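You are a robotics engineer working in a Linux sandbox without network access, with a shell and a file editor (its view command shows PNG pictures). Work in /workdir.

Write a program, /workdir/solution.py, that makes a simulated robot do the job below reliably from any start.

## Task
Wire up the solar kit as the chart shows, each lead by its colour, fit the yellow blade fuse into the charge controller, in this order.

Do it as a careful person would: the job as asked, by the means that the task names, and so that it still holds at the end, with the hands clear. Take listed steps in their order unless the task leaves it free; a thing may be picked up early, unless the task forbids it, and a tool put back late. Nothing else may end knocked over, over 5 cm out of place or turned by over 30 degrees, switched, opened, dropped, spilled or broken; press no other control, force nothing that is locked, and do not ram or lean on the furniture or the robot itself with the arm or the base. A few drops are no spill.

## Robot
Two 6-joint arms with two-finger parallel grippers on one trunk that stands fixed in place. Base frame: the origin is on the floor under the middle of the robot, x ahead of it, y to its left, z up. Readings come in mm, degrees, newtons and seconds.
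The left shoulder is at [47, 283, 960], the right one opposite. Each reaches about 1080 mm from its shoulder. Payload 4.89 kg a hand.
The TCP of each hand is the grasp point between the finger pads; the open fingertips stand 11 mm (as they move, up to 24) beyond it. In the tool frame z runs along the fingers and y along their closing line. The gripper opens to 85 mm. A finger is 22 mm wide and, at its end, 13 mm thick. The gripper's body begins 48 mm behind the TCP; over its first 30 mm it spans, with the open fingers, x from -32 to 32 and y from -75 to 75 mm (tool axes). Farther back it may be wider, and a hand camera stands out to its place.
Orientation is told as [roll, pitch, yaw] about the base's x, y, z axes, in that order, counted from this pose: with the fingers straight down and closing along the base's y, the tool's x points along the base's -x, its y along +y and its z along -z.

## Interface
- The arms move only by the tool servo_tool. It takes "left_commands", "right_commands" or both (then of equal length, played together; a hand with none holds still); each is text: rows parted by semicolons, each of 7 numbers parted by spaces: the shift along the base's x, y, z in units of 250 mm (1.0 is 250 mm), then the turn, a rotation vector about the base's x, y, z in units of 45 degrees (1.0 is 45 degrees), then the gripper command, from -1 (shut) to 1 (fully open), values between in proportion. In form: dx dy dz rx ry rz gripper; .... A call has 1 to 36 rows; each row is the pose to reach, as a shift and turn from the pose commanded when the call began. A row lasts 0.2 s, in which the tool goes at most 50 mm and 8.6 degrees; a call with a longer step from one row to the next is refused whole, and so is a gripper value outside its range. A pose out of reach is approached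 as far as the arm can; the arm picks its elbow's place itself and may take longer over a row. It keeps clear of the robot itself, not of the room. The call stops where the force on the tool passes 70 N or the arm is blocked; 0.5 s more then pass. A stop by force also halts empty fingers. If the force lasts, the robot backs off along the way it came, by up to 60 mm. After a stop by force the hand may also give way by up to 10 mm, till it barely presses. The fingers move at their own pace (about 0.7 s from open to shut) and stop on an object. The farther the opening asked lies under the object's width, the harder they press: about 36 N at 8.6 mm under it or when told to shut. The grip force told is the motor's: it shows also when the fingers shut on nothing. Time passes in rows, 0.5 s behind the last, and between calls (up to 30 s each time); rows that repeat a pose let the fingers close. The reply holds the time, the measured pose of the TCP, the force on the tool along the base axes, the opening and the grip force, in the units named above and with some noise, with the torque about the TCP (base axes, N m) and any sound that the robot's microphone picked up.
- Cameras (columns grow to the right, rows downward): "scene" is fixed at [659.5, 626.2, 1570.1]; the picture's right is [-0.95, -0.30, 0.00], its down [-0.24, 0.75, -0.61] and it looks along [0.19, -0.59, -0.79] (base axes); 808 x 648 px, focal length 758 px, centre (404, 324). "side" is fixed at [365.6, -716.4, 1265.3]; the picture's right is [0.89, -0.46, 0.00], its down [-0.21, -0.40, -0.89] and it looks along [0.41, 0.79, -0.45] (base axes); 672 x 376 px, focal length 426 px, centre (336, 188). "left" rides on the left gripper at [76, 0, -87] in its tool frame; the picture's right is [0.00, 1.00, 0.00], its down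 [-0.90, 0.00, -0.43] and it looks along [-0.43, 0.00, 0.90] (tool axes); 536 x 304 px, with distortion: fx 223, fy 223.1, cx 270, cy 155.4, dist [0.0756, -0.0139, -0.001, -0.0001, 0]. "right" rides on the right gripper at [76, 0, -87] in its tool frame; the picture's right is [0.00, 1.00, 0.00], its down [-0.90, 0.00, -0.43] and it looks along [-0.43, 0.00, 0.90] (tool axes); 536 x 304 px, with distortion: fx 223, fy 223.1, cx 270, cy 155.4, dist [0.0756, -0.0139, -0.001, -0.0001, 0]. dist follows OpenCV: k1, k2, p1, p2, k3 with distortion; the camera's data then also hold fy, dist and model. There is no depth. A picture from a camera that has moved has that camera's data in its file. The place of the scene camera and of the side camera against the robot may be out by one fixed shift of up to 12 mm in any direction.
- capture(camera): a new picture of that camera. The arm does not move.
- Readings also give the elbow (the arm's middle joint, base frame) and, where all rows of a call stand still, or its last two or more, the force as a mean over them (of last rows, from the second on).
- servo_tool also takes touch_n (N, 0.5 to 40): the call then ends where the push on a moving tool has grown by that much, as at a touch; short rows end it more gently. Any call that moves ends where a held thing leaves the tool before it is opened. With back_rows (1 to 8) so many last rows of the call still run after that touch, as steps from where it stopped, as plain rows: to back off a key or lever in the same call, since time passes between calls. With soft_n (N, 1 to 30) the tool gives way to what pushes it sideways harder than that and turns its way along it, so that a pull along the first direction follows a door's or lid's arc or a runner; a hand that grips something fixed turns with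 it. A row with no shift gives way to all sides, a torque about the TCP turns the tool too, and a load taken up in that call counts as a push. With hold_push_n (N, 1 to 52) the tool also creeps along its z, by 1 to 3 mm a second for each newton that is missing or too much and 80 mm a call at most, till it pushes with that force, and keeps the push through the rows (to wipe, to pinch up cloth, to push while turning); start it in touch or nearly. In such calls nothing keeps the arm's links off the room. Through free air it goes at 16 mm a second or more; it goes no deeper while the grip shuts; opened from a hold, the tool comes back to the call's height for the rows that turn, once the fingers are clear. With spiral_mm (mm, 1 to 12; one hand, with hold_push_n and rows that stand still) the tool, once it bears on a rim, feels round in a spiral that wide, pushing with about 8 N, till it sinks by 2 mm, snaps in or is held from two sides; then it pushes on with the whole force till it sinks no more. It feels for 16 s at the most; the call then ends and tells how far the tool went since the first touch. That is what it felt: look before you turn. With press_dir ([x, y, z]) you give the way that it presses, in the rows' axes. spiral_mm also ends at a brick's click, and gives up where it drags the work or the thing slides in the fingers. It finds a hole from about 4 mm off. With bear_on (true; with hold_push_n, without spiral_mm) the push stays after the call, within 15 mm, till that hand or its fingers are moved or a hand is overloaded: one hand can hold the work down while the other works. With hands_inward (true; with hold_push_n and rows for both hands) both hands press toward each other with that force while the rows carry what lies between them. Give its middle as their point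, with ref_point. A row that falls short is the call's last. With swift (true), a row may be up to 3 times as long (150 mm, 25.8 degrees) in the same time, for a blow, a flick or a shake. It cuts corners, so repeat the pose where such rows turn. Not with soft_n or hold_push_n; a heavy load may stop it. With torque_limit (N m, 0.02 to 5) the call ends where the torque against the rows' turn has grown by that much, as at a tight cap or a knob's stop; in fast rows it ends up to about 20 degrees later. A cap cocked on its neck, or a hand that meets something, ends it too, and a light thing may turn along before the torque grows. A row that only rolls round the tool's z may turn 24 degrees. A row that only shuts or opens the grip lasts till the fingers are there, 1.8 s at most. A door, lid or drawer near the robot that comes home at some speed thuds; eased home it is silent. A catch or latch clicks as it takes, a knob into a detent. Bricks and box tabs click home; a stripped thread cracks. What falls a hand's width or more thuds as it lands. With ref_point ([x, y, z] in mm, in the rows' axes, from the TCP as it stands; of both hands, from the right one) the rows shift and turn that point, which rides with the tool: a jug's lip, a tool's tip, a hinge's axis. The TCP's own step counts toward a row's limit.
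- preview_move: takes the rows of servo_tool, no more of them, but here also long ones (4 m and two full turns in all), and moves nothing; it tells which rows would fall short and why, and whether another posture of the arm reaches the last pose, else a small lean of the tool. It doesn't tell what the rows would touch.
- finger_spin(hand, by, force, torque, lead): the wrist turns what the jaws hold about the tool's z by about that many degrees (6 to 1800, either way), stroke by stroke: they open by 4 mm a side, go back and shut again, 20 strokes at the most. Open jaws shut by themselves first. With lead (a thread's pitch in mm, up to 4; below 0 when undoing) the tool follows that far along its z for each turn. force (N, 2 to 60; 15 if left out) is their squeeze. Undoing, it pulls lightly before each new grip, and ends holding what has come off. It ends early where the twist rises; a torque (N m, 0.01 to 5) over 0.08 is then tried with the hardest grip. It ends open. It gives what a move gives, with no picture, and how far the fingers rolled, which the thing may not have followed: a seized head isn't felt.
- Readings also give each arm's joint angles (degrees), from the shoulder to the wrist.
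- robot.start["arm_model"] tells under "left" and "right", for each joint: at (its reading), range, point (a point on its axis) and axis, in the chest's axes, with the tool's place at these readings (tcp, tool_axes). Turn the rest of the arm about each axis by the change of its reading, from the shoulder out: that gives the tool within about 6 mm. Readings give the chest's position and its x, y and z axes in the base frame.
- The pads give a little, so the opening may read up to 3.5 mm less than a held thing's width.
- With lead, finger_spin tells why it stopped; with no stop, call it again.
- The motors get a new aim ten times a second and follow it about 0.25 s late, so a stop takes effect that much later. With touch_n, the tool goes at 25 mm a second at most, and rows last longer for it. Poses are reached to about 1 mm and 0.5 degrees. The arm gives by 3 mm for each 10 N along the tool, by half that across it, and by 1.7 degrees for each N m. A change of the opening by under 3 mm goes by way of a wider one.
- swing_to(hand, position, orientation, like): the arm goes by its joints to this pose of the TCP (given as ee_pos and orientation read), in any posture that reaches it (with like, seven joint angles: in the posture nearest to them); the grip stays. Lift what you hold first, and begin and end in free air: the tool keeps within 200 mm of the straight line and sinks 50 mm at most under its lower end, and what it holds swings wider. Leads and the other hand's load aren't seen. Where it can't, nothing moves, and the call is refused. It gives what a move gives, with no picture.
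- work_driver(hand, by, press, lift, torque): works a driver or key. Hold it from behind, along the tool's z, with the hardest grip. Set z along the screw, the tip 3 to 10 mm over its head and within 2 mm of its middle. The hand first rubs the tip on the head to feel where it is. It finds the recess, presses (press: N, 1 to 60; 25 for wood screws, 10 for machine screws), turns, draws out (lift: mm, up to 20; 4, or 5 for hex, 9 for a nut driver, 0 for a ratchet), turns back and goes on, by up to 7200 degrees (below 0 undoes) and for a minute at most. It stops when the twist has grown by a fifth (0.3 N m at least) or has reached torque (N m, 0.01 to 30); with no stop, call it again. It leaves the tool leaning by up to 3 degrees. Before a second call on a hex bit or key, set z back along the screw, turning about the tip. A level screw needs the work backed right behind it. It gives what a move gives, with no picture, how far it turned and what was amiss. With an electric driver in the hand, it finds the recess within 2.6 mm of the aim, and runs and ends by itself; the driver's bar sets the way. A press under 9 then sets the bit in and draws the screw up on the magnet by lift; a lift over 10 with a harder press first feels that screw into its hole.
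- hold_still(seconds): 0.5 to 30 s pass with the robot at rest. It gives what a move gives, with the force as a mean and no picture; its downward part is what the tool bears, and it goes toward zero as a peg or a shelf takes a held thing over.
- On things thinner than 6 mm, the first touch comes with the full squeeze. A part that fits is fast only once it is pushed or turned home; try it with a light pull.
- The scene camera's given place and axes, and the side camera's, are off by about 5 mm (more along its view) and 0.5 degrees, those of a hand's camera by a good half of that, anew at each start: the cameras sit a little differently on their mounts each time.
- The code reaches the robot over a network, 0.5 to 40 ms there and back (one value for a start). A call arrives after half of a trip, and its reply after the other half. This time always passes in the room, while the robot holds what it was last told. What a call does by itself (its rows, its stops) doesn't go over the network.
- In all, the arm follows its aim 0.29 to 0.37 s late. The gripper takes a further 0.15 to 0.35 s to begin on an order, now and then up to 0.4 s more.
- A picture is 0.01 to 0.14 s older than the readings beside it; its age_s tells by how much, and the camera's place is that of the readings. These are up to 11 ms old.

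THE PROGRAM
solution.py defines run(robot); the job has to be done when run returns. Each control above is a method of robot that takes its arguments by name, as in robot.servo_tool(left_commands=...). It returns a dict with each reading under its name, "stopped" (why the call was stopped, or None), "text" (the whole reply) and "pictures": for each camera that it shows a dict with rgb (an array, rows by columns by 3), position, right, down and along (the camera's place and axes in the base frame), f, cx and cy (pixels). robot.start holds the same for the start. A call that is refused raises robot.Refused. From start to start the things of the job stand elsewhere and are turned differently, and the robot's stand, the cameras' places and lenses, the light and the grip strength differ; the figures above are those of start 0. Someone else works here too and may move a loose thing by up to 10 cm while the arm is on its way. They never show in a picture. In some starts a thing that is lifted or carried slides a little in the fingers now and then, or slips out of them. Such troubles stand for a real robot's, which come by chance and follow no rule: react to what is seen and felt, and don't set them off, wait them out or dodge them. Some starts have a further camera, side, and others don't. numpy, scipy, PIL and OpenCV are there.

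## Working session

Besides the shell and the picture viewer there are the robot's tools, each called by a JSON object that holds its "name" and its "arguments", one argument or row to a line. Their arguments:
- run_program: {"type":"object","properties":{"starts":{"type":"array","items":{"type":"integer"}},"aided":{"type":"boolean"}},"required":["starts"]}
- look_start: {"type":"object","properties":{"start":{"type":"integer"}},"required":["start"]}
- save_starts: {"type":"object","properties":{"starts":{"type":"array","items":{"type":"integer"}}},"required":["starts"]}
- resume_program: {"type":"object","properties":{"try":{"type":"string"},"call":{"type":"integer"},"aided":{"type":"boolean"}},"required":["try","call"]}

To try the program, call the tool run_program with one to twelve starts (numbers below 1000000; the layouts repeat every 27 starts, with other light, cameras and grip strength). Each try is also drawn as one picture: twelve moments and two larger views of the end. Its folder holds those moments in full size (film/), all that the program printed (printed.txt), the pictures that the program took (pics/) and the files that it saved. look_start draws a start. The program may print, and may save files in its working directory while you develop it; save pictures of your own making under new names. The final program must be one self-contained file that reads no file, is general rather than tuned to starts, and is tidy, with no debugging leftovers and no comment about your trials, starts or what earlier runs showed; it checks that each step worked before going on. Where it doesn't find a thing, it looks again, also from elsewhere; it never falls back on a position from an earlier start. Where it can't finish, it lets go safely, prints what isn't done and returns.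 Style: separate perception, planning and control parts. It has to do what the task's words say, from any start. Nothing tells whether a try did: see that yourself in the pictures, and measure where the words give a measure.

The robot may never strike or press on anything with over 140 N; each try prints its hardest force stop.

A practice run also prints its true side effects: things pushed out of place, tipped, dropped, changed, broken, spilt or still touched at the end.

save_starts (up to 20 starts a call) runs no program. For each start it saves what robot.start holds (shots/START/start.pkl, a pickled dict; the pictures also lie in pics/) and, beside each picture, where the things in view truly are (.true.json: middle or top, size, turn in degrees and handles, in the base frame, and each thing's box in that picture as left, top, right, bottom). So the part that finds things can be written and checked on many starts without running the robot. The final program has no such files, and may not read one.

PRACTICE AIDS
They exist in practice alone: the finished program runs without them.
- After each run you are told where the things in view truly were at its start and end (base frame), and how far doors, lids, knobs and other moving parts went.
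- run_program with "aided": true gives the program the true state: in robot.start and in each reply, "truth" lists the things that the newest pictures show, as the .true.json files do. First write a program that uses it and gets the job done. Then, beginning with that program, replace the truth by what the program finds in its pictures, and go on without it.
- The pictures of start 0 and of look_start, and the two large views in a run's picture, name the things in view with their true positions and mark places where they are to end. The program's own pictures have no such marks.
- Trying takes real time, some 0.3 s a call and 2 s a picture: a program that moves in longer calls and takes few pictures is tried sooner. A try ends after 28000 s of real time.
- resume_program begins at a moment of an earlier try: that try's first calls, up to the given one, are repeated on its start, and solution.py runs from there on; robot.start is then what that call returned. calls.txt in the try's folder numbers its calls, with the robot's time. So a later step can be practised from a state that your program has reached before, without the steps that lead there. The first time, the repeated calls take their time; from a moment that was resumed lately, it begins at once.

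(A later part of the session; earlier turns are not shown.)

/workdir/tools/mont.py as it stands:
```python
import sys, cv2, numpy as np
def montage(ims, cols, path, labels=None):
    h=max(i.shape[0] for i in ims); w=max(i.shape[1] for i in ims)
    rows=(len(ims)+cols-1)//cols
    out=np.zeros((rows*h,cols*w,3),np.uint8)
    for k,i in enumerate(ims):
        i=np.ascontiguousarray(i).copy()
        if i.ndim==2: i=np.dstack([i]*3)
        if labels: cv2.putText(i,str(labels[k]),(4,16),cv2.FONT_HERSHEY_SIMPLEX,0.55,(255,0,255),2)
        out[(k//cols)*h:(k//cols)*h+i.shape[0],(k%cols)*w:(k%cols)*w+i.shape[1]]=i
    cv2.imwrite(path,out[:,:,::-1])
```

{"name": "run_program", "arguments": {
  "starts": [2106,2114,2117,2118,2122,2126],
  "aided": true
}}

```text
start 2106: the program ran to its end; ended at 1701 s after 539 calls; force stops 1, the hardest at 70 N; side effects: none; picture: runs/032_start2106/film.png
truly, at the start (base frame, mm): yellow kit lead middle [594.0, -279.0, 741.0]; yellow barrel plug middle [652.0, -128.0, 747.0], turned -18.0 degrees; yellow barrel plug middle [690.0, -149.0, 747.0], turned -15.0 degrees; red kit lead middle [806.0, -228.0, 743.0]; red barrel plug middle [851.0, -117.0, 747.0], turned 110.0 degrees; red barrel plug middle [892.0, -100.0, 747.0], turned -145.0 degrees; white kit lead middle [610.0, 312.0, 743.0]; white barrel plug middle [647.0, 154.0, 747.0], turned 137.0 degrees; white barrel plug middle [688.0, 170.0, 747.0], turned 136.0 degrees; blue kit lead middle [794.0, 314.0, 743.0]; blue barrel plug middle [813.0, 152.0, 747.0], turned 121.0 degrees; blue barrel plug middle [855.0, 163.0, 747.0], turned 101.0 degrees; yellow blade fuse middle [948.0, -106.0, 744.0], turned -126.0 degrees; charge controller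 middle [941.0, 50.0, 779.0], turned -90.0 degrees
truly, at the end (base frame, mm): yellow kit lead middle [753.0, 260.0, 753.0]; yellow barrel plug middle [866.0, 74.0, 775.0], turned 90.0 degrees; yellow barrel plug middle [866.0, 434.0, 775.0], turned 90.0 degrees; red kit lead middle [739.0, 257.0, 754.0]; red barrel plug middle [866.0, 265.0, 775.0], turned 143.0 degrees; red barrel plug middle [866.0, 125.0, 775.0], turned 160.0 degrees; white kit lead middle [763.0, -133.0, 761.0]; white barrel plug middle [863.0, -171.0, 775.0], turned 91.0 degrees; white barrel plug middle [866.0, -25.0, 775.0], turned 125.0 degrees; blue kit lead middle [757.0, -148.0, 753.0]; blue barrel plug middle [866.0, 25.0, 775.0], turned -76.0 degrees; blue barrel plug middle [866.0, -325.0, 775.0], turned -135.0 degrees; yellow blade fuse middle [925.0, 50.0, 823.0], turned 90.0 degrees; charge controller middle [941.0, 50.0, 779.0], turned -90.0 degrees
Setback: the blue plug has come out of the fan
Setback: the fingers shut to 0.2 mm on the yellow fuse
Setback: the fuse would not go into its holder
Setback: the fuse would not go into its holder
Done: the kit is wired and the fuse is fitted.
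real 2806 s, cpu 201 s, 430 MB, 116 pics

start 2114: the program ran to its end; ended at 1511 s after 484 calls; force stops 0; side effects: none; picture: runs/032_start2114/film.png
truly, at the start (base frame, mm): yellow kit lead middle [727.0, -319.0, 743.0]; yellow barrel plug middle [666.0, -169.0, 747.0], turned 105.0 degrees; yellow barrel plug middle [708.0, -158.0, 747.0], turned 90.0 degrees; red kit lead middle [869.0, -214.0, 776.0]; red barrel plug middle [804.0, -88.0, 747.0], turned 176.0 degrees; red barrel plug middle [841.0, -64.0, 747.0], turned 125.0 degrees; white kit lead middle [573.0, 298.0, 737.0]; white barrel plug middle [623.0, 143.0, 747.0], turned -137.0 degrees; white barrel plug middle [662.0, 163.0, 747.0], turned -164.0 degrees; blue kit lead middle [700.0, 259.0, 743.0]; blue barrel plug middle [768.0, 111.0, 747.0], turned 139.0 degrees; blue barrel plug middle [805.0, 135.0, 747.0], turned 119.0 degrees; yellow blade fuse middle [625.0, 25.0, 744.0], turned 70.0 degrees; charge controller middle [941.0, 0.0, 779.0], turned -90.0 degrees; fuse rest middle [720.0, 6.0, 748.0], turned -109.0 degrees
truly, at the end (base frame, mm): yellow kit lead middle [753.0, 196.0, 752.0]; yellow barrel plug middle [866.0, 24.0, 775.0], turned 97.0 degrees; yellow barrel plug middle [866.0, 384.0, 775.0], turned 86.0 degrees; red kit lead middle [792.0, 98.0, 756.0]; red barrel plug middle [866.0, 75.0, 775.0], turned -90.0 degrees; red barrel plug middle [866.0, 215.0, 774.0], turned 90.0 degrees; white kit lead middle [709.0, -161.0, 751.0]; white barrel plug middle [865.0, -220.0, 774.0], turned 121.0 degrees; white barrel plug middle [865.0, -75.0, 774.0], turned -166.0 degrees; blue kit lead middle [757.0, -204.0, 753.0]; blue barrel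 plug middle [866.0, -25.0, 775.0], turned 75.0 degrees; blue barrel plug middle [865.0, -375.0, 776.0], turned 16.0 degrees; yellow blade fuse middle [925.0, -1.0, 823.0], turned 90.0 degrees; charge controller middle [941.0, 0.0, 779.0], turned -90.0 degrees
Setback: the blue plug has come out of the fan
Setback: the fuse would not go into its holder
Setback: the fuse would not go into its holder
Done: the kit is wired and the fuse is fitted.
real 2496 s, cpu 194 s, 417 MB, 107 pics

start 2117: the program ran to its end; ended at 1530 s after 502 calls; force stops 0; side effects: none; picture: runs/032_start2117/film.png
truly, at the start (base frame, mm): yellow kit lead middle [610.0, -265.0, 743.0]; yellow barrel plug middle [656.0, -110.0, 747.0], turned 15.0 degrees; yellow barrel plug middle [696.0, -128.0, 747.0], turned 12.0 degrees; red kit lead middle [740.0, -215.0, 743.0]; red barrel plug middle [723.0, -51.0, 747.0], turned 105.0 degrees; red barrel plug middle [764.0, -65.0, 747.0], turned 49.0 degrees; white kit lead middle [626.0, 317.0, 743.0]; white barrel plug middle [637.0, 155.0, 747.0], turned 109.0 degrees; white barrel plug middle [680.0, 164.0, 747.0], turned 96.0 degrees; blue kit lead middle [777.0, 328.0, 743.0]; blue barrel plug middle [800.0, 168.0, 747.0], turned 123.0 degrees; blue barrel plug middle [843.0, 180.0, 747.0], turned 103.0 degrees; yellow blade fuse middle [732.0, 33.0, 744.0], turned -68.0 degrees; charge controller middle [941.0, 50.0, 779.0], turned -90.0 degrees; fuse rest middle [661.0, 41.0, 748.0], turned -95.0 degrees
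truly, at the end (base frame, mm): yellow kit lead middle [737.0, 257.0, 755.0]; yellow barrel plug middle [866.0, 75.0, 775.0], turned 48.0 degrees; yellow barrel plug middle [866.0, 435.0, 775.0], turned -92.0 degrees; red kit lead middle [764.0, 227.0, 756.0]; red barrel plug middle [866.0, 125.0, 775.0], turned 140.0 degrees; red barrel plug middle [866.0, 265.0, 775.0], turned -152.0 degrees; white kit lead middle [718.0, -84.0, 757.0]; white barrel plug middle [866.0, -25.0, 775.0], turned 90.0 degrees; white barrel plug middle [860.0, -170.0, 770.0], turned -179.0 degrees; blue kit lead middle [758.0, -148.0, 753.0]; blue barrel plug middle [866.0, 25.0, 775.0], turned -84.0 degrees; blue barrel plug middle [865.0, -325.0, 776.0], turned -3.0 degrees; yellow blade fuse middle [925.0, 50.0, 823.0], turned 90.0 degrees; charge controller middle [941.0, 50.0, 779.0], turned -90.0 degrees
Setback: the blue plug has come out of the fan
Setback: the fuse would not go into its holder
Setback: the fuse would not go into its holder
Done: the kit is wired and the fuse is fitted.
real 2566 s, cpu 179 s, 425 MB, 120 pics

start 2118: the program ran to its end; ended at 2153 s after 731 calls; force stops 0; side effects: none; picture: runs/032_start2118/film.png
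truly, at the start (base frame, mm): yellow kit lead middle [578.0, -283.0, 740.0]; yellow barrel plug middle [617.0, -126.0, 747.0], turned -38.0 degrees; yellow barrel plug middle [658.0, -142.0, 747.0], turned -13.0 degrees; red kit lead middle [799.0, -262.0, 743.0]; red barrel plug middle [864.0, -133.0, 747.0], turned 94.0 degrees; red barrel plug middle [907.0, -140.0, 747.0], turned -12.0 degrees; white kit lead middle [706.0, 352.0, 743.0]; white barrel plug middle [651.0, 200.0, 747.0], turned 85.0 degrees; white barrel plug middle [694.0, 190.0, 747.0], turned 72.0 degrees; blue kit lead middle [825.0, 252.0, 743.0]; blue barrel plug middle [804.0, 91.0, 747.0], turned 107.0 degrees; blue barrel plug middle [848.0, 91.0, 747.0], turned 87.0 degrees; yellow blade fuse middle [794.0, -84.0, 744.0], turned -12.0 degrees; charge controller middle [941.0, 0.0, 779.0], turned -90.0 degrees
truly, at the end (base frame, mm): yellow kit lead middle [753.0, 215.0, 751.0]; yellow barrel plug middle [866.0, 25.0, 775.0], turned 169.0 degrees; yellow barrel plug middle [866.0, 385.0, 775.0], turned -73.0 degrees; red kit lead middle [741.0, 124.0, 762.0]; red barrel plug middle [866.0, 75.0, 775.0], turned -162.0 degrees; red barrel plug middle [866.0, 215.0, 775.0], turned 100.0 degrees; white kit lead middle [710.0, -158.0, 753.0]; white barrel plug middle [866.0, -220.0, 775.0], turned 86.0 degrees; white barrel plug middle [866.0, -75.0, 775.0], turned -31.0 degrees; blue kit lead middle [759.0, -196.0, 753.0]; blue barrel plug middle [866.0, -25.0, 775.0], turned -114.0 degrees; blue barrel plug middle [866.0, -375.0, 775.0], turned 79.0 degrees; yellow blade fuse middle [925.0, -1.0, 823.0], turned -90.0 degrees; charge controller middle [941.0, 0.0, 779.0], turned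 -90.0 degrees
Setback: the blue plug has come out of the fan
Setback: the fingers shut to 0.0 mm on the red plug
Setback: the red plug would not go into its socket
Setback: the red plug would not go into its socket
Setback: the red plug would not go into its socket
Setback: the fingers shut to 0.2 mm on the white plug
Setback: the white plug has come out of the controller
Setback: the fuse would not go into its holder
Setback: the fuse would not go into its holder
Done: the kit is wired and the fuse is fitted.
real 3755 s, cpu 222 s, 459 MB, 146 pics

start 2122: the program ran to its end; ended at 1454 s after 488 calls; force stops 0; side effects: none; picture: runs/032_start2122/film.png
truly, at the start (base frame, mm): yellow kit lead middle [614.0, -147.0, 743.0]; yellow barrel plug middle [620.0, 15.0, 747.0], turned 81.0 degrees; yellow barrel plug middle [663.0, 7.0, 747.0], turned 66.0 degrees; red kit lead middle [769.0, -266.0, 743.0]; red barrel plug middle [722.0, -111.0, 747.0], turned 127.0 degrees; red barrel plug middle [766.0, -104.0, 747.0], turned 76.0 degrees; white kit lead middle [713.0, 139.0, 743.0]; white barrel plug middle [715.0, -23.0, 747.0], turned 104.0 degrees; white barrel plug middle [758.0, -17.0, 747.0], turned 95.0 degrees; blue kit lead middle [778.0, 108.0, 744.0]; blue barrel plug middle [820.0, -44.0, 747.0], turned 126.0 degrees; blue barrel plug middle [861.0, -27.0, 747.0], turned 168.0 degrees; yellow blade fuse middle [899.0, -149.0, 744.0], turned -74.0 degrees; charge controller middle [941.0, 0.0, 779.0], turned -90.0 degrees
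truly, at the end (base frame, mm): yellow kit lead middle [763.0, 199.0, 753.0]; yellow barrel plug middle [866.0, 25.0, 775.0], turned 180.0 degrees; yellow barrel plug middle [866.0, 385.0, 775.0], turned 72.0 degrees; red kit lead middle [714.0, 124.0, 764.0]; red barrel plug middle [866.0, 75.0, 775.0], turned 35.0 degrees; red barrel plug middle [866.0, 214.0, 775.0], turned 90.0 degrees; white kit lead middle [708.0, -150.0, 757.0]; white barrel plug middle [866.0, -75.0, 775.0], turned 77.0 degrees; white barrel plug middle [862.0, -220.0, 773.0], turned -18.0 degrees; blue kit lead middle [770.0, -208.0, 752.0]; blue barrel plug middle [866.0, -25.0, 775.0], turned 69.0 degrees; blue barrel plug middle [865.0, -375.0, 776.0], turned -7.0 degrees; yellow blade fuse middle [925.0, -1.0, 823.0], turned 90.0 degrees; charge controller middle [941.0, 0.0, 779.0], turned -90.0 degrees
Setback: the blue plug has come out of the fan
Setback: the fingers shut to 17.8 mm on the red plug
Setback: the fingers shut to 0.0 mm on the yellow fuse
Setback: the fuse would not go into its holder
Setback: the fuse would not go into its holder
Done: the kit is wired and the fuse is fitted.
real 2405 s, cpu 187 s, 425 MB, 112 pics

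start 2126: the program ran to its end; ended at 1750 s after 577 calls; force stops 0; side effects: none; picture: runs/032_start2126/film.png
truly, at the start (base frame, mm): yellow kit lead middle [709.0, -357.0, 743.0]; yellow barrel plug middle [707.0, -195.0, 747.0], turned 86.0 degrees; yellow barrel plug middle [750.0, -200.0, 747.0], turned 68.0 degrees; red kit lead middle [728.0, -221.0, 744.0]; red barrel plug middle [773.0, -68.0, 747.0], turned 58.0 degrees; red barrel plug middle [814.0, -85.0, 747.0], turned 71.0 degrees; white kit lead middle [575.0, 254.0, 738.0]; white barrel plug middle [622.0, 100.0, 747.0], turned -139.0 degrees; white barrel plug middle [662.0, 118.0, 747.0], turned -166.0 degrees; blue kit lead middle [786.0, 252.0, 743.0]; blue barrel plug middle [723.0, 103.0, 747.0], turned 91.0 degrees; blue barrel plug middle [765.0, 92.0, 747.0], turned 71.0 degrees; yellow blade fuse middle [843.0, 55.0, 744.0], turned -100.0 degrees; charge controller middle [941.0, 0.0, 779.0], turned -90.0 degrees; fuse rest middle [707.0, -19.0, 748.0], turned -89.0 degrees
truly, at the end (base frame, mm): yellow kit lead middle [737.0, 213.0, 754.0]; yellow barrel plug middle [866.0, 25.0, 775.0], turned 87.0 degrees; yellow barrel plug middle [866.0, 385.0, 775.0], turned 92.0 degrees; red kit lead middle [722.0, 160.0, 758.0]; red barrel plug middle [866.0, 75.0, 775.0], turned 83.0 degrees; red barrel plug middle [866.0, 215.0, 775.0], turned 90.0 degrees; white kit lead middle [738.0, -124.0, 776.0]; white barrel plug middle [865.0, -75.0, 776.0], turned 5.0 degrees; white barrel plug middle [865.0, -220.0, 775.0], turned 90.0 degrees; blue kit lead middle [762.0, -198.0, 752.0]; blue barrel plug middle [866.0, -25.0, 775.0], turned 86.0 degrees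; blue barrel plug middle [866.0, -375.0, 775.0], turned 32.0 degrees; yellow blade fuse middle [925.0, 0.0, 823.0], turned 90.0 degrees; charge controller middle [941.0, 0.0, 779.0], turned -90.0 degrees
Setback: the blue plug has come out of the fan
Setback: the white plug has come out of the controller
Setback: the white plug would not go into its socket
Setback: the fingers shut to 18.5 mm on the white plug
Setback: the fuse would not go into its holder
Setback: the fuse would not go into its holder
Done: the kit is wired and the fuse is fitted.
real 3028 s, cpu 204 s, 446 MB, 125 pics
```

```bash
cd /workdir; for r in runs/032*; do echo $r; grep -h "EASED\|pressed\|SETBACK" $r/trace.txt | cut -c1-150; done
```

```text
runs/032_start2106
    EASED ('fan', 'fan') pop [ 842.3 -325.9  799.8]
    SETBACK not seated ('fan', 'fan')
    EASED ('panel', 'panel') None [849.4 434.6 796.2]
    EASED ('lamp', 'lamp') None [ 848.4 -170.9  796.2]
    pressed ('fan', 'fan') right 25 [ 0.5 -0.1  0.4] [-14.3  -0.2   0.9] None
    pressed ('lamp', 'lamp') right 25 [4.1 0.1 0. ] [-7.8  1.9  1.3] None
    pressed ('controller', 'lamp') right 25 [0.2 0.  0.2] [-13.7  -1.1   3.3] None
    pressed ('controller', 'fan') left 25 [0.2 0.  0.3] [-13.5   1.8   0.3] None
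    pressed ('controller', 'panel') left 25 [0.2 0.  0.1] [-14.6   5.    4.2] None
    pressed ('controller', 'battery') left 25 [ 0.2 -0.3  0.3] [-14.3   2.8   1.7] None
    pressed ('battery', 'battery') left 25 [0.2 0.  0.3] [-15.8   2.3   1.6] None
    pressed ('panel', 'panel') left 25 [2.7 0.2 0.4] [-15.7   4.2   2.5] None
    SETBACK the fingers shut to 0.2 mm on the yellow fuse
    SETBACK the fuse would not go into its holder
    SETBACK the fuse would not go into its holder
runs/032_start2114
    EASED ('panel', 'panel') None [850.  384.7 794.9]
    EASED ('fan', 'fan') pop [ 842.5 -375.7  796. ]
    SETBACK not seated ('fan', 'fan')
    EASED ('controller', 'lamp') None [846.9 -75.1 796.4]
    pressed ('fan', 'fan') right 25 [0.5 0.  0.2] [-15.7   1.    2.3] None
    pressed ('lamp', 'lamp') right 25 [ 0.5 -0.1  0.4] [-16.1   1.2   4.1] None
    pressed ('controller', 'lamp') right 25 [5.8 0.2 0.3] [-8.2 -0.3  3.2] None
    pressed ('controller', 'fan') right 25 [0.2 0.1 0.3] [-15.6  -4.6   2.9] None
    pressed ('controller', 'panel') left 25 [ 0.2 -0.1  0.3] [-14.6   4.6   1.7] None
    pressed ('controller', 'battery') left 25 [0.5 0.  0.2] [-15.4   2.5   4.4] None
    pressed ('battery', 'battery') left 25 [0.5 0.1 0.4] [-15.2   1.5   5. ] None
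    pressed ('panel', 'panel') left 25 [3.  0.1 0.1] [-12.3   2.7   1.7] None
    SETBACK the fuse would not go into its holder
    SETBACK the fuse would not go into its holder
runs/032_start2117
    EASED ('fan', 'fan') pop [ 841.  -324.6  799.8]
    SETBACK not seated ('fan', 'fan')
    EASED ('panel', 'panel') None [850.2 435.  796. ]
    EASED ('lamp', 'lamp') pop [ 844.7 -170.2  796.7]
    pressed ('fan', 'fan') right 25 [0.5 0.2 0.2] [-14.4  -1.5   2.6] None
    pressed ('lamp', 'lamp') right 25 [3.4 0.2 0.4] [-16.3  -3.    5.4] None
    pressed ('controller', 'lamp') right 25 [0.2 0.1 0.3] [-15.3  -3.5   2.5] None
    pressed ('controller', 'fan') left 25 [ 0.1 -0.2  0.1] [-13.4   2.6   2.7] None
    pressed ('controller', 'panel') left 25 [ 0.3 -0.2  0.3] [-14.4   0.5   4.6] None
    pressed ('controller', 'battery') left 25 [ 0.1 -0.1  0.2] [-15.4   2.    3.2] None
    pressed ('battery', 'battery') left 25 [0.2 0.  0.2] [-14.8  -2.5   2. ] None
    pressed ('panel', 'panel') left 25 [ 2.7  0.1 -0.1] [-13.6   0.4   1.5] None
    SETBACK the fuse would not go into its holder
    SETBACK the fuse would not go into its holder
runs/032_start2118
    EASED ('fan', 'fan') pop [ 841.3 -375.8  796.8]
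    SETBACK not seated ('fan', 'fan')
    EASED ('panel', 'panel') None [849.6 384.8 796.2]
    EASED ('controller', 'lamp') pop [844.2 -75.3 796.1]
    SETBACK the fingers shut to 0.0 mm on the red plug
    SETBACK the red plug would not go into its socket
    SETBACK the red plug would not go into its socket
    SETBACK the red plug would not go into its socket
    pressed ('fan', 'fan') right 25 [0.3 0.1 0.3] [-14.2   0.8   1.4] None
    pressed ('lamp', 'lamp') right 25 [ 0.5 -0.4  0.1] [-15.5   0.3   3.6] None
    SETBACK the fingers shut to 0.2 mm on the white plug
    pressed ('controller', 'fan') right 25 [ 2.2 -0.1  0.3] [-14.2  -3.7   0.7] None
    pressed ('controller', 'panel') left 25 [0.5 0.1 0.4] [-12.4   1.8   1.8] None
    pressed ('controller', 'battery') left 25 [ 1.  -0.1  0.1] [-15.4   2.    4.6] None
    pressed ('battery', 'battery') left 25 [ 0.5 -0.1  0.4] [-12.9   2.4   3. ] None
    pressed ('panel', 'panel') left 25 [ 3.5 -0.3  0.5] [-10.   -2.5   1.7] None
    SETBACK not seated ('controller', 'lamp')
    pressed ('fan', 'fan') right 25 [0.1 0.  0.3] [-16.   -2.5   2.3] None
    pressed ('lamp', 'lamp') right 25 [0.1 0.  0.1] [-13.3  -4.4   3.2] None
    pressed ('controller', 'lamp') right 25 [0.2 0.2 0.2] [-16.7  -2.6   1.8] None
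    pressed ('controller', 'fan') right 25 [0.6 0.2 0.4] [-16.6  -2.    2.8] None
    pressed ('controller', 'panel') left 25 [ 0.3 -0.1  0.3] [-15.4   0.1   3.3] None
    pressed ('controller', 'battery') left 25 [ 0.2 -0.1  0.2] [-13.7   2.4   2.4] None
    pressed ('battery', 'battery') left 25 [ 0.4 -0.2  0.3] [-15.4  -0.3   1.5] None
    pressed ('panel', 'panel') left 25 [0.4 0.1 0.3] [-15.4  -0.1   4.4] None
    SETBACK the fuse would not go into its holder
    SETBACK the fuse would not go into its holder
runs/032_start2122
    EASED ('panel', 'panel') None [850.9 384.3 796.2]
    EASED ('fan', 'fan') pop [ 840.7 -375.3  795.9]
    SETBACK not seated ('fan', 'fan')
    EASED ('lamp', 'lamp') None [ 845.7 -220.   795.8]
    pressed ('fan', 'fan') right 25 [0.3 0.  0.3] [-17.3  -1.2   0.2] None
    pressed ('lamp', 'lamp') right 25 [2.8 0.  0.4] [-14.5  -3.2   4.5] None
    pressed ('controller', 'lamp') right 25 [ 0.3 -0.1  0.2] [-15.6  -3.1   2.1] None
    pressed ('controller', 'fan') right 25 [0.2 0.1 0.3] [-14.4  -4.8   2.6] None
    pressed ('controller', 'panel') left 25 [ 0.3 -0.2  0.2] [-14.    0.7   0.9] None
    pressed ('controller', 'battery') left 25 [ 0.3 -0.3  0.3] [-16.    0.9   1.7] None
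    SETBACK the fingers shut to 17.8 mm on the red plug
    pressed ('panel', 'panel') left 25 [ 2.8 -0.6  0.2] [-14.1   0.6   2.6] None
    SETBACK the fingers shut to 0.0 mm on the yellow fuse
    SETBACK the fuse would not go into its holder
    SETBACK the fuse would not go into its holder
runs/032_start2126
    EASED ('fan', 'fan') pop [ 843.3 -372.8  796.6]
    SETBACK not seated ('fan', 'fan')
    EASED ('panel', 'panel') None [849.8 385.1 795.5]
    EASED ('controller', 'lamp') pop [844.4 -74.9 795.8]
    SETBACK not seated ('controller', 'lamp')
    SETBACK the white plug would not go into its socket
    SETBACK snag, drawing through [   1. -120.    0.]
    pressed ('fan', 'fan') right 25 [ 0.2 -0.1  0.3] [-13.7  -0.7   2.3] None
    SETBACK the fingers shut to 18.5 mm on the white plug
    pressed ('controller', 'lamp') right 25 [0.8 0.2 0.3] [-16.4  -4.1   2.4] None
    pressed ('controller', 'fan') right 25 [0.2 0.3 0.2] [-15.7  -5.5   3.6] None
    pressed ('controller', 'panel') left 25 [0.3 0.  0.3] [-12.7   2.8   2.6] None
    pressed ('controller', 'battery') left 25 [ 0.4 -0.1  0.4] [-15.9   2.1   3.6] None
    pressed ('battery', 'battery') left 25 [ 0.3 -0.3  0.2] [-13.   -1.4   1.8] None
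    pressed ('panel', 'panel') left 25 [4.  0.  0.1] [-11.7  -1.4   2.1] None
    SETBACK the fuse would not go into its holder
    SETBACK the fuse would not go into its holder
```

```bash
cd /workdir; f=runs/032_start2106/trace.txt; grep -n "stopped" $f | grep -v "as much as was asked" | cut -c1-330; n=$(grep -n "stopped" $f | grep -v "as much as was asked" | head -1 | cut -d: -f1); sed -n "$((n-14)),$((n+10))p" $f | cut -c1-170
```

```text
691:#462 t1507.4 e>_carry_out>fit_fuse>fit_fuse>_insert>_rock>press L [907.3, 47.6, 841.8] [-1, -45, 1] F [-4.7, -0.5, 1.9] o 28.9 g36 {'stopped': 'stopped in row 3 (left hand): the force on the tool passed its limit at 70 N (the readings are from after the stop); the commanded pose is now the measured one', 'stops so far': '1, 
#452 t1485.4 do>fit_fuse>_carry_out>pinch>probe L [929.1, 113.8, 830.7] [0, 48, 142] F [0.3, -0.3, 0.5] o 41.1 g0 
#453 t1487.0 do>fit_fuse>_carry_out>pinch>grip L [929.1, 113.9, 830.7] [0, 48, 142] F [0.2, 0.0, -0.5] o 29.3 g36 
#454 t1488.9 do>fit_fuse>_carry_out>lift>move L [889.7, 144.9, 876.5] [0, 48, 142] F [-0.1, -0.3, 0.6] o 29.3 g36 
#455 t1494.7 fit_fuse>_carry_out>fit_fuse>fit_fuse>carry>travel L [908.5, 50.5, 890.6] [0, -42, 0] F [1.1, 0.5, -0.2] o 29.3 g36 
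#456 t1496.8 e>_carry_out>fit_fuse>fit_fuse>_insert>settle>move L [908.3, 50.2, 866.8] [0, -42, 0] F [0.1, 0.0, -1.0] o 29.3 g36 
#457 t1498.0 e>_carry_out>fit_fuse>fit_fuse>_insert>settle>move L [908.7, 49.2, 865.7] [0, -42, 0] F [0.5, -0.3, -0.4] o 29.3 g36 
#458 pic 102 left se>_carry_out>fit_fuse>fit_fuse>_insert>trace_hold
    hold truth-nominal [ 4.3 -0.2  0.1]
#459 t1502.3 it_fuse>_carry_out>fit_fuse>fit_fuse>_insert>probe L [909.3, 48.4, 850.2] [0, -44, 0] F [-1.3, -0.2, 3.5] o 28.9 g36 {'stopped': "stopped in row 18 (left han
    push to [ 0.5 -0.6  4.2] None
#460 t1503.6 e>_carry_out>fit_fuse>fit_fuse>_insert>_rock>press L [914.9, 48.1, 852.3] [-1, -36, 0] F [-2.5, 0.6, 22.5] o 28.9 g36 
    rock to 9.0 [-9.9 -0.9 34.6] None
#461 t1505.5 e>_carry_out>fit_fuse>fit_fuse>_insert>_rock>press L [904.3, 47.9, 844.7] [-1, -54, 1] F [-1.7, -0.5, 20.9] o 28.9 g36 
    rock to -9.0 [-20.5  -1.1  27. ] None
#462 t1507.4 e>_carry_out>fit_fuse>fit_fuse>_insert>_rock>press L [907.3, 47.6, 841.8] [-1, -45, 1] F [-4.7, -0.5, 1.9] o 28.9 g36 {'stopped': 'stopped in row 3 (left han
    rock to 0.0 [-17.5  -1.4  24.1] None
#463 pic 103 left do>fit_fuse>_carry_out>fit_fuse>fit_fuse>_insert
#464 t1509.6 fit_fuse>_carry_out>fit_fuse>fit_fuse>_insert>move L [908.5, 48.3, 865.1] [-1, -45, 1] F [0.7, -0.2, -0.2] o 28.9 g36 {'stops so far': '1, the hardest at 70 
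#465 t1511.3 e>_carry_out>fit_fuse>fit_fuse>_insert>settle>move L [910.2, 50.1, 866.2] [0, -42, 0] F [-0.3, -0.1, 0.2] o 28.9 g35 {'stops so far': '1, the hardest at 70 N
#466 t1512.6 e>_carry_out>fit_fuse>fit_fuse>_insert>settle>move L [908.4, 48.4, 866.1] [0, -42, 0] F [0.0, -0.9, 0.5] o 28.9 g36 {'stops so far': '1, the hardest at 70 N'
#467 pic 104 left se>_carry_out>fit_fuse>fit_fuse>_insert>trace_hold
    hold truth-nominal [ 7.5 -0.3  3.6]
#468 t1517.3 it_fuse>_carry_out>fit_fuse>fit_fuse>_insert>probe L [907.4, 47.9, 841.0] [0, -43, 0] F [-4.7, 1.1, 16.0] o 28.9 g36 {'stops so far': '1, the hardest at 70 N
    push to [-1.4 -1.1 -5. ] None
#469 t1535.0 it_fuse>_carry_out>fit_fuse>fit_fuse>_insert>press L [899.5, 49.9, 833.5] [0, -53, 0] F [-0.5, 1.1, 27.4] o 28.9 g35 {'the left tool went since the first tou
```

```bash
cd /workdir; grep -n "plan \|SETBACK\|hold truth\|push to\|spiral to\|rock to\|pop\|order" runs/032_start2118/trace.txt | cut -c1-175 | sed -n '14,75p'
```

```text
243:    SETBACK not seated ('fan', 'fan')
264:    plan blue plug [ 858.6 -375.9  746.8] ('fit', 'plug', '1', 'right', (0, 0, 25, 0, -2, 14, 1.5), None, ('fan', 'fan'), None)
280:    hold truth-nominal [-2.1  0.   0.4]
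282:    push to [ 2.5  0.4 -0.2] snap
310:    order panel None
315:    plan yellow plug [ 622.4 -130.6  746.8] ('fit', 'plug', '2', 'left', (0, 0, 25, 0, -2, 14, 1.5), None, ('controller', 'panel'), array([ 645.6,  465.2, 1404.8]))
333:    hold truth-nominal [-0.5 -0.3  0.7]
335:    push to [ 0.5 -0.3 -1. ] snap
341:    plan yellow plug [633.5 441.4 746.8] ('fit', 'plug', '0', 'left', (0, 0, 25, 0, -2, 14, 1.5), None, ('panel', 'panel'), None)
357:    hold truth-nominal [ 0.4 -0.3 -0.2]
359:    push to [-0.1 -0.2 -0.5] snap
385:    order lamp None
390:    plan white plug [651.  199.6 746.8] ('fit', 'plug', '0', 'left', (0, 0, 25, 0, -2, 14, 1.5), None, ('lamp', 'lamp'), array([ 660.3,  225.2, 1404.8]))
407:    hold truth-nominal [-0.2  0.1 -0.4]
409:    push to [ 0.5 -0.8 -1.2] snap
415:    plan white plug [671.5 206.  746.8] ('fit', 'plug', '0', 'left', (0, 0, 25, 0, -2, 14, 1.5), None, ('controller', 'lamp'), None)
431:    hold truth-nominal [ 0.4 -0.6  0.1]
433:    push to [-0.5 -0.1 -0.2] snap
434:#263 t950.5 do>_carry_out>plug_in>let_go L [844.2, -75.3, 796.1] [0, -25, 0] F [-0.7, 0.5, 0.0] o 14.1 g44 {'heard': 'pop'}
435:    EASED ('controller', 'lamp') pop [844.2 -75.3 796.1]
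480:    order battery None
485:    plan red plug [ 777.  -387.5  746.8] ('fit', 'plug', '9', 'right', (0, 0, 25, 0, -2, 14, 1.5), None, ('battery', 'battery'), array([ 704.8, -254.9, 1404.8]))
501:    hold truth-nominal [0.1 0.3 0.3]
503:    push to [ 0.1 -0.3 -0.4] snap
509:    plan red plug [ 720.7 -283.8  746.8] ('fit', 'plug', '1', 'right', (0, 0, 25, 0, -2, 14, 1.5), None, ('controller', 'battery'), None)
519:    SETBACK the fingers shut to 0.0 mm on the red plug
523:    plan red plug [ 691.  -270.5  746.8] ('fit', 'plug', '8', 'right', (0, 0, 25, 0, -2, 7, 4.6), None, ('controller', 'battery'), None)
539:    hold truth-nominal [3.7 0.4 9.3]
541:    push to [-8.2  1.1 -1.4] None
543:    spiral to [-3.7 -1.   4.8] None
545:    rock to -12.0 [-35.7  -0.6  24.4] None
547:    rock to -24.0 [-39.5  -1.   16.5] None
549:    rock to 9.0 [-26.9  -0.1  36.9] None
551:    rock to 0.0 [-31.    0.   31.7] None
557:    hold truth-nominal [3.3 0.2 9.6]
559:    push to [-8.1  0.3 -1.3] None
561:    spiral to [-3.5 -1.2  5.4] None
563:    rock to -12.0 [-35.2  -0.9  24.8] None
565:    rock to -24.0 [-39.4  -1.4  16.7] None
567:    rock to 9.0 [-26.5  -0.6  36.9] None
569:    rock to 0.0 [-31.   -1.   32.3] None
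573:    SETBACK the red plug would not go into its socket
584:    plan red plug [801.8  61.8 746.8] ('fit', 'plug', '2', 'left', (0, 0, 15, 0, -2, 14, 1.5), None, ('controller', 'battery'), None)
600:    hold truth-nominal [ 1.6 -0.1  6.2]
602:    push to [-7.1 -0.5  0.4] None
604:    spiral to [-1.4  2.3  8.2] None
606:    rock to -12.0 [-27.9   2.1  23.2] None
608:    rock to -24.0 [-30.9   1.8  16.4] None
610:    rock to 12.0 [-17.9   2.2  33.1] None
612:    rock to 0.0 [-22.7   2.2  28.6] None
618:    hold truth-nominal [ 0.7 -0.4  6. ]
620:    push to [-7.4 -0.1 -0.1] None
622:    spiral to [-4.9  0.5  5.2] None
624:    rock to -12.0 [-30.1   0.1  19.4] None
626:    rock to -24.0 [-31.   -0.6  11.4] None
628:    rock to 12.0 [-20.1   0.6  25.2] None
630:    rock to 0.0 [-25.    0.1  21.2] None
634:    SETBACK the red plug would not go into its socket
643:    plan red plug [789.9  78.2 746.8] ('fit', 'plug', '0', 'left', (0, 0, 25, 0, -2, 14, 1.5), None, ('controller', 'battery'), None)
659:    hold truth-nominal [13.6 -0.3  9.8]
661:    push to [-13.8  -0.9 -10.4] None
663:    spiral to [ -9.1   1.3 -15.9] None
```

```bash
cd /workdir; sed -n '516,540p;572,602p;634,760p' runs/032_start2118/trace.txt | grep -v "rock\|settle" | cut -c1-150 | sed 's/_carry_out>//' | head -120; cat tmp/m.py
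```

```text
#313 t1119.1 do>pinch>grip R [721.5, -286.7, 783.0] [0, -25, 142] F [0.2, 0.4, 0.1] o 0.0 g36 
#314 t1121.0 do>pinch>let_go>let_go>grip R [721.5, -286.7, 783.0] [0, -25, 142] F [0.7, -0.1, 0.1] o 27.9 g0 
#315 t1122.8 do>pinch>let_go>let_go>move R [742.9, -302.5, 837.1] [0, -25, 142] F [-0.7, -0.7, 0.4] o 27.9 g0 
    SETBACK the fingers shut to 0.0 mm on the red plug
#316 t1129.0 do>find>view>travel R [736.4, -282.6, 866.1] [0, 0, 0] F [-0.4, 0.5, -0.1] o 27.9 g0 
#317 pic 90 right do>find>view
    sight [('red plug', array([ 691. , -270.5,  746.8]), -144, 0.83, 1.4)]
    plan red plug [ 691.  -270.5  746.8] ('fit', 'plug', '8', 'right', (0, 0, 25, 0, -2, 7, 4.6), None, ('controller', 'battery'), None)
#318 t1137.0 do>close_in>hover>travel R [721.3, -247.6, 826.2] [0, -25, -144] F [0.5, -0.4, 0.4] o 20.8 g0 
#319 pic 91 right do>close_in
    refit [0. 0. 0.] bare 0.44
#322 t1144.3 do>pinch>probe R [701.3, -263.5, 772.2] [0, -25, -144] F [-0.5, 0.0, -1.0] o 20.8 g0 
#323 t1146.1 do>pinch>grip R [701.3, -263.5, 772.2] [0, -25, -144] F [1.0, -0.8, -0.1] o 14.1 g44 
#324 t1147.8 do>lift>move R [721.7, -248.3, 826.7] [0, -25, -144] F [-0.3, 0.1, -1.1] o 14.1 g44 
#325 t1151.4 do>plug_in>swing_out>carry>travel R [722.0, -248.6, 897.6] [0, -25, -144] F [0.0, 0.0, 0.2] o 14.1 g44 
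#326 t1159.2 do>plug_in>swing_out>carry>travel R [670.2, -87.1, 900.9] [0, -25, 0] F [1.1, 0.3, -1.0] o 14.1 g44 
#327 t1168.8 do>plug_in>carry>travel R [807.7, 74.2, 847.2] [0, -25, 0] F [0.1, -0.3, 0.5] o 14.1 g44 
#328 t1170.5 do>plug_in>move R [834.0, 72.7, 801.9] [0, -25, 0] F [-0.6, -0.3, -0.3] o 14.1 g44 
#331 pic 92 right do>plug_in>_insert>trace_hold
    hold truth-nominal [3.7 0.4 9.3]
#332 t1176.2 do>plug_in>_insert>probe R [845.0, 76.0, 799.3] [0, -24, 0] F [-2.6, -1.5, 0.1] o 14.1 g43 {'stopped': "stopped in row 10 (rig
#351 t1230.5 do>plug_in>move R [798.4, 74.6, 843.2] [0, -26, 0] F [-0.3, 0.4, 1.4] o 14.1 g44 
    SETBACK the red plug would not go into its socket
#352 t1233.5 do>_recover>set_down>carry>travel R [747.4, 93.7, 824.6] [0, -26, 0] F [-0.6, -0.9, 0.0] o 14.1 g44 
#353 t1235.7 do>_recover>set_down>move R [773.6, 94.3, 789.4] [0, -26, 0] F [0.2, 0.0, 0.1] o 14.1 g44 
#354 t1238.1 do>_recover>set_down>probe R [773.9, 94.5, 771.1] [0, -26, 0] F [0.4, 0.3, 1.0] o 14.1 g44 {'stopped': "stopped in row 9 (right hand): th
#355 t1239.0 do>_recover>set_down>move R [773.9, 94.5, 771.1] [0, -26, 0] F [-0.4, -0.6, 0.1] o 14.1 g44 
#356 t1240.7 do>_recover>set_down>let_go>let_go>grip R [773.9, 94.5, 771.2] [0, -26, 0] F [0.4, -0.5, 0.3] o 20.8 g0 
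#357 t1242.5 do>_recover>set_down>let_go>let_go>move R [746.3, 94.2, 826.3] [0, -26, 0] F [0.1, -0.9, 0.4] o 20.8 g0 
#358 t1247.1 do>find>view>travel R [529.4, -549.2, 1080.0] [0, 0, 0] F [-0.4, 0.3, -0.9] o 20.8 g0 
#359 t1251.9 do>find>view>travel L [797.1, 93.9, 865.8] [0, 0, 0] F [-0.8, 0.1, -0.5] o 27.6 g0 
#360 pic 96 left do>find>view
    sight [('red plug', array([801.8,  61.8, 746.8]), 89, 0.88, 1.22)]
    plan red plug [801.8  61.8 746.8] ('fit', 'plug', '2', 'left', (0, 0, 15, 0, -2, 14, 1.5), None, ('controller', 'battery'), None)
#361 t1258.4 do>close_in>hover>travel L [801.9, 38.5, 823.3] [0, -15, 89] F [-0.1, 0.2, 0.3] o 27.6 g0 
#362 pic 97 left do>close_in
    refit [0. 0. 0.] bare 0.02
#365 t1265.3 do>pinch>probe L [800.6, 54.4, 767.1] [0, -15, 89] F [0.2, -0.8, 0.2] o 27.6 g0 
#366 t1267.2 do>pinch>grip L [800.6, 54.4, 767.1] [0, -15, 89] F [-0.4, -0.5, 0.5] o 13.9 g44 
#367 t1269.0 do>lift>move L [800.5, 38.2, 821.2] [0, -15, 89] F [0.8, -0.3, 0.3] o 13.9 g44 
#368 t1272.5 do>plug_in>swing_out>carry>travel L [800.5, 39.4, 891.7] [0, -15, 89] F [-0.2, 0.4, 0.2] o 13.9 g43 
#369 t1278.9 do>plug_in>swing_out>carry>travel L [669.4, 57.0, 899.4] [0, -15, 0] F [0.5, 0.4, 0.3] o 13.9 g44 
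#370 t1285.9 do>plug_in>carry>travel L [813.3, 76.0, 840.4] [0, -15, 0] F [0.5, 0.5, 0.0] o 13.9 g44 
#371 t1287.6 do>plug_in>move L [837.6, 75.8, 795.1] [0, -15, 0] F [-1.2, -0.1, 0.9] o 13.9 g44 
#374 pic 98 left do>plug_in>_insert>trace_hold
    hold truth-nominal [ 1.6 -0.1  6.2]
#375 t1293.2 do>plug_in>_insert>probe L [851.1, 74.4, 796.0] [0, -15, 0] F [-2.8, 0.7, -0.2] o 13.9 g44 {'stopped': "stopped in row 10 (lef
    push to [-7.1 -0.5  0.4] None
    SETBACK the red plug would not go into its socket
#395 t1353.9 do>_recover>set_down>carry>travel L [764.2, 89.3, 824.3] [-1, -16, -1] F [0.2, -0.5, -0.1] o 13.9 g43 
#396 t1356.1 do>_recover>set_down>move L [778.2, 89.2, 788.7] [-1, -16, -1] F [0.7, -0.6, 0.4] o 13.9 g44 
#397 t1358.6 do>_recover>set_down>probe L [778.2, 88.7, 768.5] [-1, -16, -1] F [0.1, 0.6, 0.5] o 13.9 g44 
#398 t1360.3 do>_recover>set_down>let_go>let_go>grip L [778.2, 88.7, 768.5] [-1, -16, -1] F [-0.6, 0.2, 0.3] o 27.5 g0 
#399 t1362.1 do>_recover>set_down>let_go>let_go>move L [764.0, 88.0, 823.6] [-1, -16, -1] F [0.7, -0.3, 0.4] o 27.5 g0 
#400 t1364.6 do>find>view>travel L [802.2, 90.1, 868.4] [-1, -2, 0] F [-0.6, 0.1, -0.7] o 27.5 g0 
#401 pic 102 left do>find>view
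    sight [('red plug', array([789.9,  78.2, 746.8]), 48, 0.79, 1.29)]
    plan red plug [789.9  78.2 746.8] ('fit', 'plug', '0', 'left', (0, 0, 25, 0, -2, 14, 1.5), None, ('controller', 'battery'), None)
#402 t1369.5 do>close_in>hover>travel L [770.7, 47.3, 825.5] [-1, -26, 47] F [-0.3, 0.0, -0.4] o 27.5 g0 
#403 pic 103 left do>close_in
    refit [0. 0. 0.] bare 0.06
#406 t1376.7 do>pinch>probe L [781.8, 69.3, 768.2] [0, -25, 48] F [0.2, 0.0, 0.4] o 27.5 g0 
#407 t1378.4 do>pinch>grip L [781.8, 69.3, 768.1] [0, -25, 48] F [-0.4, 0.5, 0.3] o 14.0 g43 
#408 t1380.2 do>lift>move L [764.4, 50.4, 823.1] [0, -25, 48] F [0.3, 0.2, 0.2] o 14.0 g44 
#409 t1383.7 do>plug_in>swing_out>carry>travel L [763.6, 49.9, 893.0] [0, -25, 48] F [-0.1, 0.9, -0.3] o 14.0 g43 
#410 t1388.4 do>plug_in>swing_out>carry>travel L [671.3, 62.4, 901.2] [0, -25, 0] F [1.0, -0.4, -0.2] o 14.0 g44 
#411 t1395.2 do>plug_in>carry>travel L [808.3, 74.0, 841.0] [0, -25, 0] F [1.1, 0.5, 0.6] o 14.0 g44 
#412 t1396.9 do>plug_in>move L [828.7, 73.3, 797.9] [0, -24, 0] F [-20.1, 0.9, 3.9] o 14.0 g44 
#415 pic 104 left do>plug_in>_insert>trace_hold
    hold truth-nominal [13.6 -0.3  9.8]
#416 t1402.6 do>plug_in>_insert>probe L [839.8, 74.0, 786.3] [0, -24, 0] F [0.0, -0.6, 0.4] o 14.0 g44 {'stopped': "stopped in row 10 (left
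    push to [-13.8  -0.9 -10.4] None
#417 t1416.4 do>plug_in>_insert>press L [844.5, 76.2, 780.8] [0, -20, -2] F [-1.1, -0.3, 0.7] o 14.0 g44 {'stopped': 'stopped in row 5 (lef
    spiral to [ -9.1   1.3 -15.9] None
#418 pic 105 left do>plug_in>_insert
#419 t1418.1 do>plug_in>_insert>move L [835.0, 76.2, 780.4] [0, -20, -2] F [-1.1, -0.1, 0.7] o 14.0 g44 
#422 pic 106 left do>plug_in>_insert>trace_hold
    hold truth-nominal [ 6.1  0.5 11.1]
#423 t1423.5 do>plug_in>_insert>probe L [839.8, 74.6, 795.5] [0, -25, 0] F [-1.6, 0.4, -0.4] o 14.0 g44 {'stopped': "stopped in row 7 (left
    push to [-13.8  -0.3  -1.2] None
#424 t1440.8 do>plug_in>_insert>press L [840.2, 73.3, 801.8] [0, -24, 0] F [-8.5, 2.0, 0.6] o 14.0 g44 {'the left tool went since the first
    spiral to [-13.4  -1.6   5.1] None
#429 pic 107 left do>plug_in>_insert
#430 t1450.3 do>plug_in>_insert>move L [837.3, 72.3, 797.2] [0, -25, 0] F [0.4, -0.3, 0.3] o 14.0 g44 
#431 t1452.8 do>plug_in>move L [796.7, 75.4, 841.4] [0, -25, 0] F [-0.1, -0.3, 0.2] o 14.0 g44 
    SETBACK the red plug would not go into its socket
#432 t1455.9 do>_recover>set_down>carry>travel L [745.2, 96.2, 822.0] [0, -25, 0] F [0.2, 0.0, -0.3] o 14.0 g44 
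#433 t1458.0 do>_recover>set_down>move L [771.9, 95.4, 788.7] [0, -25, 0] F [-0.3, -0.8, 0.1] o 14.0 g44 
#434 t1460.6 do>_recover>set_down>probe L [772.1, 95.8, 767.4] [0, -25, 0] F [0.9, -0.1, 0.2] o 14.0 g44 
#435 t1462.3 do>_recover>set_down>let_go>let_go>grip L [772.0, 95.8, 767.4] [0, -25, 1] F [-0.7, 0.8, 0.8] o 27.7 g0 
#436 t1464.1 do>_recover>set_down>let_go>let_go>move L [745.3, 96.2, 821.6] [0, -25, 1] F [0.5, -0.3, -0.7] o 27.7 g0 
#437 t1466.8 do>find>view>travel L [798.4, 96.5, 867.0] [0, 0, 0] F [1.1, 0.3, 0.4] o 27.7 g0 
#438 pic 108 left do>find>view
    sight [('red plug', array([792.3,  94.1, 746.8]), 24, 0.85, 1.28)]
    plan red plug [792.3  94.1 746.8] ('fit', 'plug', '0', 'left', (0, 0, 25, 0, -2, 14, 1.5), None, ('controller', 'battery'), None)
#439 t1471.1 do>close_in>hover>travel L [760.6, 79.0, 823.5] [0, -25, 24] F [-0.6, -0.1, -0.5] o 27.7 g0 
#440 pic 109 left do>close_in
    refit [0. 0. 0.] bare 0.06
#443 t1478.2 do>pinch>probe L [780.8, 89.4, 767.6] [0, -25, 24] F [-0.3, 0.1, 0.8] o 27.7 g0 
#444 t1480.1 do>pinch>grip L [780.8, 89.4, 767.7] [0, -25, 24] F [-0.2, 0.5, 0.2] o 14.1 g43 
#445 t1481.9 do>lift>move L [756.7, 78.6, 822.4] [0, -25, 24] F [0.5, 0.2, 0.1] o 14.1 g43 
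#446 t1485.4 do>plug_in>swing_out>carry>travel L [757.6, 78.5, 891.7] [0, -25, 24] F [1.1, 1.0, -0.3] o 14.1 g44 
#447 t1489.7 do>plug_in>swing_out>carry>travel L [670.7, 76.4, 898.2] [0, -25, 0] F [0.1, 0.2, -0.5] o 14.1 g44 
#448 t1496.5 do>plug_in>carry>travel L [807.9, 75.7, 839.4] [0, -25, 0] F [0.3, -0.3, -0.3] o 14.1 g44 
#449 t1498.2 do>plug_in>move L [833.8, 73.6, 795.9] [0, -25, 0] F [0.0, -0.2, 0.0] o 14.1 g44 
#452 pic 110 left do>plug_in>_insert>trace_hold
    hold truth-nominal [-0.5  0.6  5.1]
#453 t1503.9 do>plug_in>_insert>probe L [846.1, 76.5, 795.9] [0, -24, 0] F [-2.0, 0.1, 0.7] o 14.1 g44 {'stopped': "stopped in row 11 (left
    push to [-7.1  1.6 -0.2] None
#454 t1517.3 do>plug_in>_insert>press L [850.3, 74.3, 801.1] [-2, -22, 2] F [-3.8, 0.4, -1.0] o 14.1 g43 {'stopped': 'stopped in row 5 (lef
    spiral to [-2.9 -0.6  5. ] None
#457 t1523.0 do>plug_in>let_go>let_go>grip L [848.2, 73.8, 786.0] [-2, -45, 3] F [-0.4, 0.0, -0.2] o 27.8 g0 
#458 t1524.9 do>plug_in>let_go>let_go>move L [801.5, 75.3, 835.2] [-2, -46, 3] F [0.3, 1.4, 0.0] o 27.8 g0 
#459 t1528.3 do>restore_rest>find>view>travel L [798.0, 14.9, 868.0] [0, 0, 0] F [1.2, 0.2, -0.4] o 27.8 g0 
#460 pic 111 left do>restore_rest>find>view
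    sight [('fuse rest', array([781. ,  13.6, 747.8]), 16, 0.93, 1.12)]
    rest off by 0 2
#461 t1533.7 do>press_plugs_home>press_home>hover>travel L [531.9, 550.8, 1080.4] [0, 0, 0] F [0.2, 0.0, 0.2] o 27.8 g0 
#461 t1533.7 do>press_plugs_home>press_home>hover>travel R [823.1, -375.7, 850.8] [0, -25, 0] F [0.0, 0.1, -0.6] o 27.5 g0 
#464 t1540.3 do>press_plugs_home>press_home>pinch>probe R [850.0, -375.8, 792.3] [0, -25, 0] F [0.5, -0.6, -0.8] o 27.5 g0 
"""m.py RUN/i RUN/j ... [c=] [s=]"""
import pickle,cv2,sys,glob,numpy as np
sys.path.insert(0,'/workdir/tools')
from mont import montage
o=dict(x.split('=') for x in sys.argv[1:] if '=' in x); s=float(o.get('s',1)); ims=[];lab=[];C={}
for a in sys.argv[1:]:
    if '=' in a: continue
    r,I=a.split('/')
    if r not in C: C[r]=pickle.load(open(sorted(glob.glob(f'/workdir/runs/{r}/snaps.pkl'))[-1],'rb'))
    for i in I.split(','):
        if isinstance(C[r][int(i)]['rgb'],bytes): C[r][int(i)]['rgb']=cv2.imdecode(np.frombuffer(C[r][int(i)]['rgb'],np.uint8),1)
        ims.append(cv2.resize(C[r][int(i)]['rgb'][::-1,::-1],None,fx=s,fy=s,interpolation=cv2.INTER_AREA if s<1 else cv2.INTER_CUBIC)); lab.append(r[-3:]+'/'+i)
montage(ims,int(o.get('c',3)),'/workdir/tmp/a.png',lab)
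```

```bash
cd /workdir; python3 tmp/m.py 032_start2118/92,96,98,102,104,108,110,111,81 c=3 s=1.1
```

```text
(no output)
```

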